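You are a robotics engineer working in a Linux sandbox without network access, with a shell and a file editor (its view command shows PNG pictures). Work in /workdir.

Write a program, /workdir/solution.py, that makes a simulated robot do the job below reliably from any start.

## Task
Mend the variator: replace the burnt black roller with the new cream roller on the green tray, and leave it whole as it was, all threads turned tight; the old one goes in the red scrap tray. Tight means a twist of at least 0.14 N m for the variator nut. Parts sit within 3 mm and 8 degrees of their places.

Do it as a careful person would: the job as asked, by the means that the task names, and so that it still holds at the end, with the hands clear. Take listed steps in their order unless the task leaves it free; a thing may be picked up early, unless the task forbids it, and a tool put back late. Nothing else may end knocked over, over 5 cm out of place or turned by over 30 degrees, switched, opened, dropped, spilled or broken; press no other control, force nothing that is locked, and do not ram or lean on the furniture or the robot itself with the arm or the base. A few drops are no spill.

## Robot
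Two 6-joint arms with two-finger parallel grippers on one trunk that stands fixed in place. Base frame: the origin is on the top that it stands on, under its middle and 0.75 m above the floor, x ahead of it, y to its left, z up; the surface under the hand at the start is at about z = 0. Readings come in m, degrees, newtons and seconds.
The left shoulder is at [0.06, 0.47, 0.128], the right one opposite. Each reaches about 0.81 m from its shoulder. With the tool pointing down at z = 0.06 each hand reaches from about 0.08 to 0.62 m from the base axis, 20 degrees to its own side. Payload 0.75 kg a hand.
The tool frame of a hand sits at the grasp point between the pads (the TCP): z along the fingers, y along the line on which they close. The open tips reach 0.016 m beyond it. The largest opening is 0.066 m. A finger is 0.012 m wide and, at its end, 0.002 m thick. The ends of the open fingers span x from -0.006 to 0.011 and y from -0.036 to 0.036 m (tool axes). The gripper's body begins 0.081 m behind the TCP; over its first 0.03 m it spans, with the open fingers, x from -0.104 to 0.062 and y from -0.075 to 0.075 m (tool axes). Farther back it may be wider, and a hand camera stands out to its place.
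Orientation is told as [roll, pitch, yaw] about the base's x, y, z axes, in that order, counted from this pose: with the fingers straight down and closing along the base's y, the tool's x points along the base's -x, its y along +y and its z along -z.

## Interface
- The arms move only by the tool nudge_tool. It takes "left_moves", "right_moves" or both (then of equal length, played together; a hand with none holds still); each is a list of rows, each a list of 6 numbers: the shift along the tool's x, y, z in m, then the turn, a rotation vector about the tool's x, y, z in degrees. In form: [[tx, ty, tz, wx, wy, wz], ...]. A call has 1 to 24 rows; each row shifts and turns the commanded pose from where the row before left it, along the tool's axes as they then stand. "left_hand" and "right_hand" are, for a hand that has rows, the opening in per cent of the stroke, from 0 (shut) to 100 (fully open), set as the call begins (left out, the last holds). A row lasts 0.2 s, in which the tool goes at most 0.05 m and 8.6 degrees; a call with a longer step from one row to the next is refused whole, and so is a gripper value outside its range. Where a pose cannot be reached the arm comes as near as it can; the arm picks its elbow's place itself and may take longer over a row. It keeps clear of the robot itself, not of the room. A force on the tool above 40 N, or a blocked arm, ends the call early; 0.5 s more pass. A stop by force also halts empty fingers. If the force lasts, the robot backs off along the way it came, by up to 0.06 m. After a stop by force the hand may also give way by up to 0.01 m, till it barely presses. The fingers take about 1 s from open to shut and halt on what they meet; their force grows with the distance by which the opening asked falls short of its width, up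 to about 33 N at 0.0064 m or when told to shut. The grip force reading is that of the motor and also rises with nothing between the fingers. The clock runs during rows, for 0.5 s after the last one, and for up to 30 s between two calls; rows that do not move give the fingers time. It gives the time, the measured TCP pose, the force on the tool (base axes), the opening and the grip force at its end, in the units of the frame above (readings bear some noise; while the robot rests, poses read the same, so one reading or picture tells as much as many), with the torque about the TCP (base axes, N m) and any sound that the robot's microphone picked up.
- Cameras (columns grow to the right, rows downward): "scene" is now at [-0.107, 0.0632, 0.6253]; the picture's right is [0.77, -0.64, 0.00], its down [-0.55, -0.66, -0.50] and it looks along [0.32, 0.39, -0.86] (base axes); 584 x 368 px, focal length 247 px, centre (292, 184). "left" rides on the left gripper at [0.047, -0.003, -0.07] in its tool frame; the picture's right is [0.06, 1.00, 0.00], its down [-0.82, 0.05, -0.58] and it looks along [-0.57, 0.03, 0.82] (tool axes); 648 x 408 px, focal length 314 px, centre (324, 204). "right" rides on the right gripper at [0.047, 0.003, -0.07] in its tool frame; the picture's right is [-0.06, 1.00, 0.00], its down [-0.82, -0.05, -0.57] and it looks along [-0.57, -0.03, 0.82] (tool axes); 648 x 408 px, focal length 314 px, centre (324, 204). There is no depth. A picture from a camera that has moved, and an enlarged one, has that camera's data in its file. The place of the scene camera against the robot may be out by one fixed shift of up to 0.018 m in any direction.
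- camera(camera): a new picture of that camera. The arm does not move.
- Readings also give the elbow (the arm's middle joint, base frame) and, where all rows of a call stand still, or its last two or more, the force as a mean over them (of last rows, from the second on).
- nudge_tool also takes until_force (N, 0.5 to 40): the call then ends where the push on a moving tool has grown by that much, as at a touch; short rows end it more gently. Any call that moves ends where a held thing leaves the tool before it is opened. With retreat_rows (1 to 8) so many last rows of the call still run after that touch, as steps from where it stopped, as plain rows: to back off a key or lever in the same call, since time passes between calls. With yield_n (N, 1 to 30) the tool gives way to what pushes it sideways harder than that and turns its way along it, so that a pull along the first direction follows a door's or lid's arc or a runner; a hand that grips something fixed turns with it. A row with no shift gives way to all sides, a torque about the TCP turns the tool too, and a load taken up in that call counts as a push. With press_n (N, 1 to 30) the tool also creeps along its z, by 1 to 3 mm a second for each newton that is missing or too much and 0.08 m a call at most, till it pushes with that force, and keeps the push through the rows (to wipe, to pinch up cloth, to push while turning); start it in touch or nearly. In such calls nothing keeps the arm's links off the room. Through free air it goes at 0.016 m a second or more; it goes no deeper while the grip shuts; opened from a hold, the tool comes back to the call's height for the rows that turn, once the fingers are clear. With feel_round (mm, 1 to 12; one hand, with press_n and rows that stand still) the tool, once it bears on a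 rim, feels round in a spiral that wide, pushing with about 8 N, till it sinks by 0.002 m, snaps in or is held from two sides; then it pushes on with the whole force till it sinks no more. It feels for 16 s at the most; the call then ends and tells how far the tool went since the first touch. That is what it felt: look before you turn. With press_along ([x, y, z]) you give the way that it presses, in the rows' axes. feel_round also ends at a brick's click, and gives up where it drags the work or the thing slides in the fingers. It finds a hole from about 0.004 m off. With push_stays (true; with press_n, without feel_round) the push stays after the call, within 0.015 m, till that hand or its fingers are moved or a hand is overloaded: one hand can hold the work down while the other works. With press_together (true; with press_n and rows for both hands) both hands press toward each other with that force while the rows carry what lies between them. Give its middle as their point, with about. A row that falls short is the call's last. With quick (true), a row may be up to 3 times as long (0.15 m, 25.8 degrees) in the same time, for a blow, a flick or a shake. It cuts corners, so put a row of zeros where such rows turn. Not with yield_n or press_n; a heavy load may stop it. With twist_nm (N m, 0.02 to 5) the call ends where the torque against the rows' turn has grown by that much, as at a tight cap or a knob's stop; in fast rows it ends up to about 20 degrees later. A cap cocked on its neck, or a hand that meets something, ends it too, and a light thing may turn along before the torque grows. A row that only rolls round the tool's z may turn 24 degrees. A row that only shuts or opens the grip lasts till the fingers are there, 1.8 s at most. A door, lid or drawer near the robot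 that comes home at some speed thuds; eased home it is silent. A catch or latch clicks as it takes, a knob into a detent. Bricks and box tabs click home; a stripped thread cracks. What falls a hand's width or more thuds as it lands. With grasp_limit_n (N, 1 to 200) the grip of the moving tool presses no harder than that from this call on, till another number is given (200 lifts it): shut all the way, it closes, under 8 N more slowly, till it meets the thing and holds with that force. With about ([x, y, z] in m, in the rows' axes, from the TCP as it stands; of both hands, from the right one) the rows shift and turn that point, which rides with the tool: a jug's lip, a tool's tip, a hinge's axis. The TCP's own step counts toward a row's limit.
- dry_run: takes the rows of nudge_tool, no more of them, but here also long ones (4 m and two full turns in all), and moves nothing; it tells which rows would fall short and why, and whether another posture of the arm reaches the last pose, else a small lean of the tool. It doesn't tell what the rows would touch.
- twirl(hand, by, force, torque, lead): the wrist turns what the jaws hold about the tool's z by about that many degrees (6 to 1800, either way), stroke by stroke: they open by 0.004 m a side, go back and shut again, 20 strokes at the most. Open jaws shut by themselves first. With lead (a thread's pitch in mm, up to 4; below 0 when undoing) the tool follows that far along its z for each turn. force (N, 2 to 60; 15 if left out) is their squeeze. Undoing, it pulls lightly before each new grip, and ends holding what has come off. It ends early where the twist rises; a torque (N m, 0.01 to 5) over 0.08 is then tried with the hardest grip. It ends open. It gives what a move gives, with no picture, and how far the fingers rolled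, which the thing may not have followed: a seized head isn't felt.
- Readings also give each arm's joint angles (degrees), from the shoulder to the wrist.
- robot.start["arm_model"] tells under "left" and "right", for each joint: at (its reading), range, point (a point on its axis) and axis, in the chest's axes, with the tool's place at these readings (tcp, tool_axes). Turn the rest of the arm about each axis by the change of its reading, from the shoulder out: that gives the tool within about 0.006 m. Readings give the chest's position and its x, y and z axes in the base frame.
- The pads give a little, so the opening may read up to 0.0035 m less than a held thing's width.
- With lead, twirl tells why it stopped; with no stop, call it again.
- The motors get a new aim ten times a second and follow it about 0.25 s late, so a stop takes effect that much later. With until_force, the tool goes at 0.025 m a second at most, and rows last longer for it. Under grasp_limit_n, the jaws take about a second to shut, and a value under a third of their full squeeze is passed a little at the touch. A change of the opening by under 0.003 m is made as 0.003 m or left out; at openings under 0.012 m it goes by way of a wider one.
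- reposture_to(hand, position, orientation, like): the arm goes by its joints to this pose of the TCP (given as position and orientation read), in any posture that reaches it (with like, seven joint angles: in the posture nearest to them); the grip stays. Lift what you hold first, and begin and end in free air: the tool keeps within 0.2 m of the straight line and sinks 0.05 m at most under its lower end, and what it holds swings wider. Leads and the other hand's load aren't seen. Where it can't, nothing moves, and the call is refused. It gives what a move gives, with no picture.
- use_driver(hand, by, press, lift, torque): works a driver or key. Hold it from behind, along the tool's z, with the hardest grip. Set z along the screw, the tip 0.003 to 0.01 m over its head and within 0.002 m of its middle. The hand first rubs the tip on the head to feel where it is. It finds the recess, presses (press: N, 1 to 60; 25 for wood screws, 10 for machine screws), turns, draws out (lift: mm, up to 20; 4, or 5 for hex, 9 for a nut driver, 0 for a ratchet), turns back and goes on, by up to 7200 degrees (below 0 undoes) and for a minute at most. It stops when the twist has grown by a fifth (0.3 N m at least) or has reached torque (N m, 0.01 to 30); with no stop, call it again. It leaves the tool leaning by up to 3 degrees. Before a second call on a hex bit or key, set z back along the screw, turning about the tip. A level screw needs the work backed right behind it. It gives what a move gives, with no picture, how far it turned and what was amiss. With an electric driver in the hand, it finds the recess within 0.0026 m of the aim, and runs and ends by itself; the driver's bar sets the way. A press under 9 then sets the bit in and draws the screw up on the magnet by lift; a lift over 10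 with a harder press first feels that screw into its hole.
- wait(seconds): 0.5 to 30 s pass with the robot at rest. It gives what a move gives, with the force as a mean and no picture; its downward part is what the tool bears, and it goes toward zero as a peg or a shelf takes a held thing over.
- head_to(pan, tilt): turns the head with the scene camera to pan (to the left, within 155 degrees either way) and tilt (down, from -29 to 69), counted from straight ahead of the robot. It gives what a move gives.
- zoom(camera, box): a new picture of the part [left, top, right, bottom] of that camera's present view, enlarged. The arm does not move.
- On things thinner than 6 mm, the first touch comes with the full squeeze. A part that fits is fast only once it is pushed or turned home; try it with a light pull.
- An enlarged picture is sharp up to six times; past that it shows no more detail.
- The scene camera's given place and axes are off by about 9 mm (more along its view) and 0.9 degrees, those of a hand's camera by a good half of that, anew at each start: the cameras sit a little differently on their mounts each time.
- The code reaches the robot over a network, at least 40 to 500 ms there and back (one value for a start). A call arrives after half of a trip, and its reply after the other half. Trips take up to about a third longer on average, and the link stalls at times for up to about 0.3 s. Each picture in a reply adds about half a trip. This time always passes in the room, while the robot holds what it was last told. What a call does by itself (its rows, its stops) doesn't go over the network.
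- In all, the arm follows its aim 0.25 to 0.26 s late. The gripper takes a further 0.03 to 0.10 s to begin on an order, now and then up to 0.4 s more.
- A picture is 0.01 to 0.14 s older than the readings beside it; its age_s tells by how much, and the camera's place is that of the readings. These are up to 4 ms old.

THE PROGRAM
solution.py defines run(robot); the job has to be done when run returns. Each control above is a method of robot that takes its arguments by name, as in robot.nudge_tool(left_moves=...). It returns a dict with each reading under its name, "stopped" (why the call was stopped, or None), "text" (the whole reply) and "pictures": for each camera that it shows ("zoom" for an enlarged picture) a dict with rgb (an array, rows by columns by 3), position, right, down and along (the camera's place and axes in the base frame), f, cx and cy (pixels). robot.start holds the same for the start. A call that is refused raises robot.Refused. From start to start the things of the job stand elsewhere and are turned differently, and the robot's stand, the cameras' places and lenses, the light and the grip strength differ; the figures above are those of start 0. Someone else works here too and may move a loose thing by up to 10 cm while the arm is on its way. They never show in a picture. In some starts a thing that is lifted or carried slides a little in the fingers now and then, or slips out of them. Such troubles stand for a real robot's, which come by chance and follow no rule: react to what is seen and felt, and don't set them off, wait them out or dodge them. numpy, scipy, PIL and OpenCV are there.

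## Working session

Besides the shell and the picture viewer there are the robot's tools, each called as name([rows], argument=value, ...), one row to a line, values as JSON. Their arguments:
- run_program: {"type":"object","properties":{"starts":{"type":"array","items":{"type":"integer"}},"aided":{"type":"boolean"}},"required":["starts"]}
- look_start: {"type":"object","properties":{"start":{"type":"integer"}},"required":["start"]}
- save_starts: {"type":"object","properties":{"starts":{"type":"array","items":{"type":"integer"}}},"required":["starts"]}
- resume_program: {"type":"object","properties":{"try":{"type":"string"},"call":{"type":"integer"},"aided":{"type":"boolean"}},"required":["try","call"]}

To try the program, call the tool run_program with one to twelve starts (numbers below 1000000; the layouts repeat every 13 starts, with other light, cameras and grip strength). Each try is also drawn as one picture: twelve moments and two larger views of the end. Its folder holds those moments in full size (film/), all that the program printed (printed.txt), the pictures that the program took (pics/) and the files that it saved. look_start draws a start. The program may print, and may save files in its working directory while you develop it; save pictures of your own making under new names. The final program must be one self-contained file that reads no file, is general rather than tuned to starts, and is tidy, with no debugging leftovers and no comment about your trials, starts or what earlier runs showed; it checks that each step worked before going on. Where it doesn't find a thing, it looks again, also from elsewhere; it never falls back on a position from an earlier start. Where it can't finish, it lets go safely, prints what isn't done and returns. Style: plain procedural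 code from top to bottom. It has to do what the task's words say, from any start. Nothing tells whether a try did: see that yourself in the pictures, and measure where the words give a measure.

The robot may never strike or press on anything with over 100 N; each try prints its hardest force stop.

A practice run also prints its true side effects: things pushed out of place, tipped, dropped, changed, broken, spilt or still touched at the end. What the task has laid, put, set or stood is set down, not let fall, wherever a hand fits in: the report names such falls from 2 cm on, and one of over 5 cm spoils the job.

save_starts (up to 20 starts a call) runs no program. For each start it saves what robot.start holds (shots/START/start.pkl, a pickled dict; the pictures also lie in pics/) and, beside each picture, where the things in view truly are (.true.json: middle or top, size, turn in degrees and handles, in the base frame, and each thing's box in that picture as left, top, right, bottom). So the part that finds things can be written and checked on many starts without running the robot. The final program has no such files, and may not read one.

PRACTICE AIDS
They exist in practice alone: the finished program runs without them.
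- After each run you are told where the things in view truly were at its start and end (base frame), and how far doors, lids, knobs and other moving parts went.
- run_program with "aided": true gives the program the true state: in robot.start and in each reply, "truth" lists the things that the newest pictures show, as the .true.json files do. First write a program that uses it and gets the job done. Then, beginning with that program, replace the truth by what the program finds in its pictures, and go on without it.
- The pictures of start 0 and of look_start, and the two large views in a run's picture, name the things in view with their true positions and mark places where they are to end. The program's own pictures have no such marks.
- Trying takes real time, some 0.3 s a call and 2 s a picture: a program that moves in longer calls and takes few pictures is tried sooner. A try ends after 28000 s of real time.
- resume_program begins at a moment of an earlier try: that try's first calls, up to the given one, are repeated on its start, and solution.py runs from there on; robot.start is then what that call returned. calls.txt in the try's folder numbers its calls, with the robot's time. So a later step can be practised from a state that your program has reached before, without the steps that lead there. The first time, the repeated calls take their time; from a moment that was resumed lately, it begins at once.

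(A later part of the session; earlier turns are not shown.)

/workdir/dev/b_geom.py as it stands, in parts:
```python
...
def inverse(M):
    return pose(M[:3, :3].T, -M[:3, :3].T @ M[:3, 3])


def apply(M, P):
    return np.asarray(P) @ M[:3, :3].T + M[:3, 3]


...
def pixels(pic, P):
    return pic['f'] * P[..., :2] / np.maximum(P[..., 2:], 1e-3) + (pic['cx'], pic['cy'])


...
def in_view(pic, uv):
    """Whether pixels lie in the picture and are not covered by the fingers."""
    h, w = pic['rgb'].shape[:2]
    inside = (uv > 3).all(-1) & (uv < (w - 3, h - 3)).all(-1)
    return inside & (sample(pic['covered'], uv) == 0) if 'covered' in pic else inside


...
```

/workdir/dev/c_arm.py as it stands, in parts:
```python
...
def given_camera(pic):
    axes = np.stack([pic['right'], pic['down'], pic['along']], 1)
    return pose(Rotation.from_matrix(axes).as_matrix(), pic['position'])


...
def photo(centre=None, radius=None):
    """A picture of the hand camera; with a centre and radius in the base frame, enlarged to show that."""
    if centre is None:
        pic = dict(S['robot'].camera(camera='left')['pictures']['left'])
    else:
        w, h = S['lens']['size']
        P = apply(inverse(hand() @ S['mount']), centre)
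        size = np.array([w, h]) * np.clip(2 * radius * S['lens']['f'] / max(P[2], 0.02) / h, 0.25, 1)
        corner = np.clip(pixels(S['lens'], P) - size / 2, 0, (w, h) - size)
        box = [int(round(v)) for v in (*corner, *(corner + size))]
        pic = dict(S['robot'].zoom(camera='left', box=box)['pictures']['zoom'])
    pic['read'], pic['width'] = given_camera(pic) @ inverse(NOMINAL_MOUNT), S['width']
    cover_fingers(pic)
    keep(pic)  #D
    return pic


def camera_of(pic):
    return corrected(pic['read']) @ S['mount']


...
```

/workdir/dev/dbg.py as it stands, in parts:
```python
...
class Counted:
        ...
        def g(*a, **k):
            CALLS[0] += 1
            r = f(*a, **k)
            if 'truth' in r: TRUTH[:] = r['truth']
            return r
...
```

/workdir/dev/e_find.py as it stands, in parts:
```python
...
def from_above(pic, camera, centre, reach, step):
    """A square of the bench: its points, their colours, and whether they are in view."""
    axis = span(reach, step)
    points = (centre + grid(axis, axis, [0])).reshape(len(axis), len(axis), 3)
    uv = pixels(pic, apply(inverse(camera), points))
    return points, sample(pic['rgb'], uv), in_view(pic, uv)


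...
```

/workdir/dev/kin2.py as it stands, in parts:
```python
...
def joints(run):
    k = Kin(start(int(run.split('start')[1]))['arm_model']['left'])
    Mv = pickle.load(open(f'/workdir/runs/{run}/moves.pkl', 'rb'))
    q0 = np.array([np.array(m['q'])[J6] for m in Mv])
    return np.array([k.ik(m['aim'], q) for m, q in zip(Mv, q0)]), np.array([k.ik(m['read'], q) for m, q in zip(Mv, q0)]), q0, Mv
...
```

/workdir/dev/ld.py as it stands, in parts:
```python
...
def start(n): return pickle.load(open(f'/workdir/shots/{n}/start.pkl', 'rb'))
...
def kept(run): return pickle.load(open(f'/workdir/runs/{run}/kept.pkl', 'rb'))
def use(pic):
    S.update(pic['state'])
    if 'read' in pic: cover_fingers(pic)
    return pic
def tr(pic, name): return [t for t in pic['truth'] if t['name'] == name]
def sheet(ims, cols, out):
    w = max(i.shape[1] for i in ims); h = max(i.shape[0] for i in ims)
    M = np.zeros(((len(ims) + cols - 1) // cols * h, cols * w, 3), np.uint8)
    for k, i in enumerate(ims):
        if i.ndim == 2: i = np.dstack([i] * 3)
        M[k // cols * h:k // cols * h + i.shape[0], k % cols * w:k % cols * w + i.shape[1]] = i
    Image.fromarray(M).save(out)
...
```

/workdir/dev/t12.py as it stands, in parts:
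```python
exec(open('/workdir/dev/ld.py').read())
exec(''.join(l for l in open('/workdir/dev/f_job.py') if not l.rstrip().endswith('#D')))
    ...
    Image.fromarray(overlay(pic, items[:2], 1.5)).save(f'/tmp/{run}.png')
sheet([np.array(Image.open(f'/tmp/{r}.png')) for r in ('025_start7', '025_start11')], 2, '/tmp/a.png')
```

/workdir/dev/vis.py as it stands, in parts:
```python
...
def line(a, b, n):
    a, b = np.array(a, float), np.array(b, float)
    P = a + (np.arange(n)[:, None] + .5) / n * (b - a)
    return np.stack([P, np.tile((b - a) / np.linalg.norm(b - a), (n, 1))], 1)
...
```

```bash
cd /workdir; cat dev/kin2.py; python - <<'EOF'
exec(open('/workdir/dev/ld.py').read())
ims=[]
for n in (0,8,7):
    st=start(n); pic=dict(st['pictures']['scene'])
    pts,col,seen=from_above(pic,given_camera(pic),np.array([0.22,0.3,0]),0.4,0.00125)
    im=np.ascontiguousarray((col*seen[...,None]).astype(np.uint8)[::-1,::-1])
    for v in np.arange(-0.1,0.71,0.1):
        r=int(round((0.62-v)/0.00125)); c=int(round((0.7-v)/0.00125))
        cv2.line(im,(0,r),(640,r),(255,255,0),1); cv2.putText(im,'x%.1f'%v,(2,r-2),0,0.4,(0,255,255))
        cv2.line(im,(c,0),(c,640),(255,255,0),1); cv2.putText(im,'y%.1f'%v,(c+2,636),0,0.4,(0,255,255))
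    ims.append(im)
sheet(ims,3,'/tmp/a.png')
for j in start(0)['arm_model']['left']['joints'] if 'joints' in start(0)['arm_model']['left'] else [start(0)['arm_model']['left']]: print(j)
EOF
```

```text
exec(open('ld.py').read())
J6 = [0, 1, 3, 4, 5, 6]
class Kin:
    def __init__(s, m):
        s.at = np.array(m['at'])[J6]; s.pt = np.array(m['point'])[J6] + (-0.0002, -0.0001, 0.128); s.ax = np.array(m['axis'])[J6]
        s.ax /= np.linalg.norm(s.ax, axis=1, keepdims=True)
        s.T0 = pose(Rotation.from_matrix(np.array(m['tool_axes']).T).as_matrix(), np.array(m['tcp']) + (-0.0002, -0.0001, 0.128))
    def fk(s, q):
        M = np.eye(4); pts = []; axs = []
        for a, p, d in zip(s.ax, s.pt, np.radians(q - s.at)):
            pts.append(apply(M, p)); axs.append(M[:3, :3] @ a)
            R = turn(a * d); M = M @ pose(R, p - R @ p)
        T = M @ s.T0
        return T, np.r_[np.cross(axs, T[:3, 3] - np.array(pts)).T, np.array(axs).T]
    def ik(s, T, q):
        q = np.array(q, float)
        for _ in range(5):
            M, J = s.fk(q)
            q += np.degrees(np.linalg.solve(J, np.r_[T[:3, 3] - M[:3, 3], Rotation.from_matrix(T[:3, :3] @ M[:3, :3].T).as_rotvec()]))
        return q
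def joints(run):
    k = Kin(start(int(run.split('start')[1]))['arm_model']['left'])
    Mv = pickle.load(open(f'/workdir/runs/{run}/moves.pkl', 'rb'))
    q0 = np.array([np.array(m['q'])[J6] for m in Mv])
    return np.array([k.ik(m['aim'], q) for m, q in zip(Mv, q0)]), np.array([k.ik(m['read'], q) for m, q in zip(Mv, q0)]), q0, Mv
if __name__ == '__main__':
    ims = []
    for run in sys.argv[1:]:
        c, q, q0, Mv = joints(run)
        print(np.abs(q - q0).max(0).round(2), (q - q0).std(0).round(3))
        for j in range(5):
            im = np.full((170, 1500, 3), 255, np.uint8)
            for v in (-1, -.5, 0, .5, 1): cv2.line(im, (0, int(85 - v * 70)), (1500, int(85 - v * 70)), (200, 200, 200))
            dq = np.r_[0, np.diff(q[:, j])]
            s = c[:, j] - q[:, j]
            for i in range(91, min(len(s), 340)):
                col = (220, 0, 0) if dq[i] > 0.08 else (0, 0, 220) if dq[i] < -0.08 else (0, 160, 0)
                x = 6 * (i - 90)
                cv2.line(im, (x - 6, int(85 - s[i - 1] * 70)), (x, int(85 - s[i] * 70)), (150, 150, 150))
                cv2.circle(im, (x, int(85 - s[i] * 70)), 3 if abs(Mv[i]['F'][2]) < 5 else 1, col, -1)
            ims.append(im)
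    sheet(ims, 1, '/tmp/v.png')
{'at': [23.05, -17.5, 0.0, 94.48, -0.02, 103.72, 22.93], 'range': [[-175.0, 175.0], [-104.0, 70.0], [0.0, 0.0], [2.0, 178.0], [-175.0, 175.0], [-105.0, 126.0], [-175.0, 175.0]], 'point': [[0.06, 0.47, -0.048], [0.06, 0.47, 0.0], [0.06, 0.47, 0.0], [0.0293, 0.4831, 0.3041], [0.2086, 0.4068, 0.3491], [0.2982, 0.3686, 0.3716], [0.297, 0.3691, 0.2669]], 'axis': [[0.0, 0.0, -1.0], [0.3916, 0.9201, 0.0], [0.0, 0.0, 0.0], [0.3916, 0.9201, 0.0], [-0.8965, 0.3815, -0.2252], [0.3915, 0.9202, 0.0003], [0.0112, -0.0051, 0.9999]], 'slides': [False, False, False, False, False, False, False], 'tcp': [0.2961, 0.3696, 0.1719], 'tool_axes': [[-0.9999, 0.0012, 0.0104], [0.0013, 1.0, 0.0051], [-0.0104, 0.0051, -0.9999]]}
```

View /tmp/a.png

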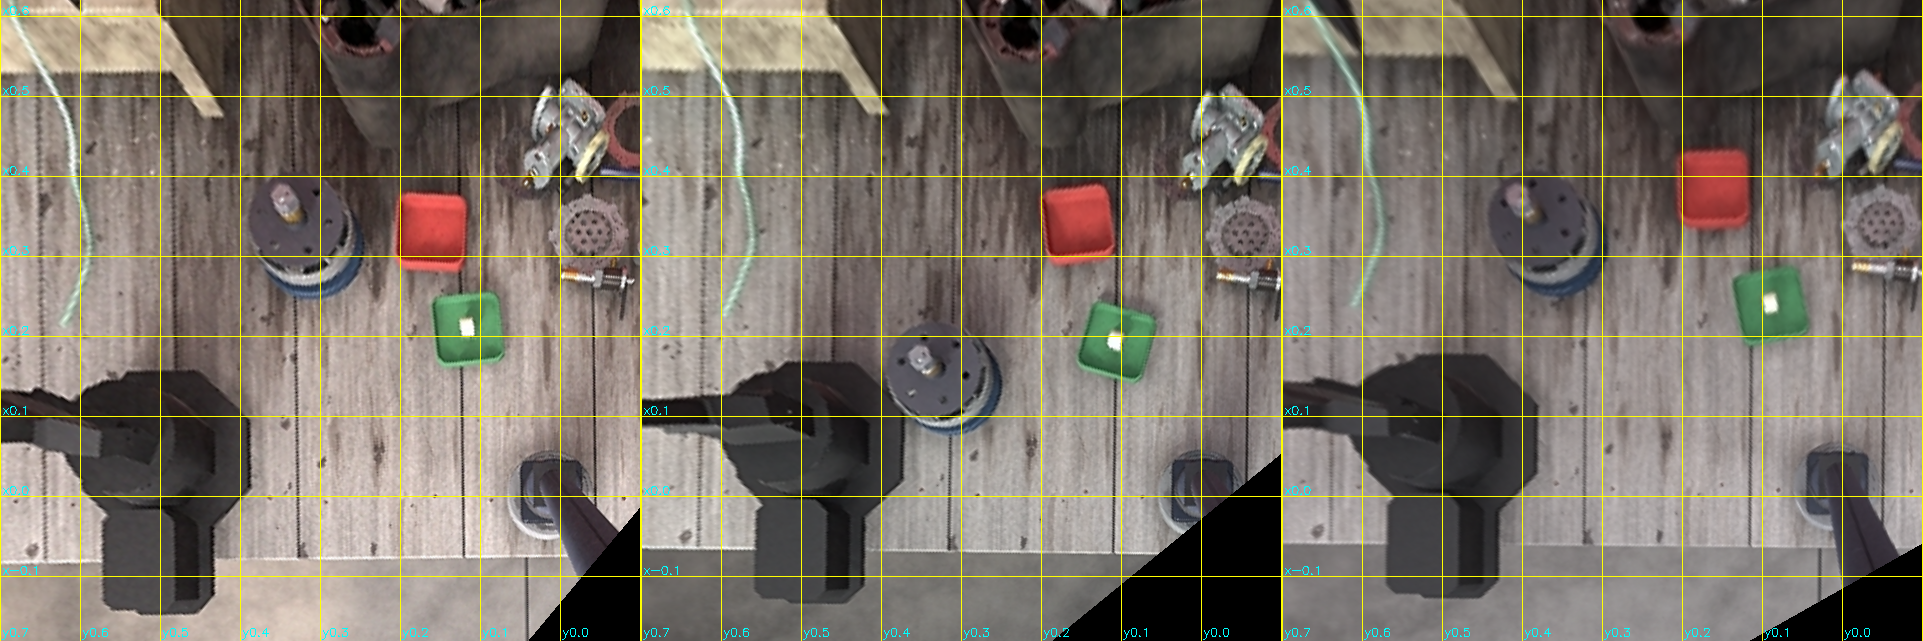

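```bash
cd /workdir; grep -h "TRAY red" runs/029*/log.txt | awk '{print $3}' | tr '\n' ' '; python - <<'EOF'
exec(open('/workdir/dev/ld.py').read())
ims=[]
for run,nm in (('029_start31','variator nut'),('028_start15','burnt black roller'),('028_start20','burnt black roller'),('028_start13','ramp plate')):
    K=kept(run); t=[x for x in K[-1]['truth'] if x['name']==nm] or [x for k in K for x in k['truth'] if x['name']==nm][-1:]
    c=np.array(t[0]['centre']); got=[]
    for i,p in enumerate(K):
        if 'read' not in p: continue
        tt=tr(p,nm)
        if not tt or np.linalg.norm(np.array(tt[0]['centre'])-c)>0.003: continue
        use(p); P=apply(inverse(camera_of(p)),c); uv=pixels(p,P)
        if P[2]>0 and in_view(p,uv[None])[0]: got.append((p['f']/P[2],i,uv))
    got.sort(key=lambda g:-g[0])
    print(run,[(round(g[0]),g[1]) for g in got[:8]])
    for s,i,uv in got[:2]:
        r=s*(0.07 if 'plate' in nm else 0.028)
        A=np.array([[200/r,0,200-uv[0]*200/r],[0,200/r,200-uv[1]*200/r]])
        ims.append(cv2.warpAffine(np.ascontiguousarray(K[i]['rgb']),A,(400,400),flags=cv2.INTER_CUBIC))
sheet(ims,4,'/tmp/a.png')
EOF
```

```text
0.76 0.60 0.65 0.64 0.68 0.67 0.70 0.68 0.68 0.65 0.64 0.65 0.67 0.70 0.68 0.68 0.69 0.69 0.72 0.71 0.71 0.49 0.60 0.75 0.61 0.62 0.67 0.60 0.64 0.68 0.70 0.64 0.69 029_start31 [(5836, 147), (5834, 209), (5826, 85), (5821, 23), (5613, 157), (5611, 219), (5606, 96), (5600, 34)]
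028_start15 [(5018, 195), (4692, 54), (4690, 188), (4688, 250), (4672, 117), (2261, 42), (1624, 142), (1621, 145)]
028_start20 [(6219, 42), (6099, 235), (6086, 173), (6084, 104), (6064, 165), (6062, 114), (6058, 50), (5613, 66)]
028_start13 [(4790, 217), (4762, 92), (4730, 31), (4586, 154), (4548, 93), (4535, 216), (4525, 155), (4517, 30)]
```

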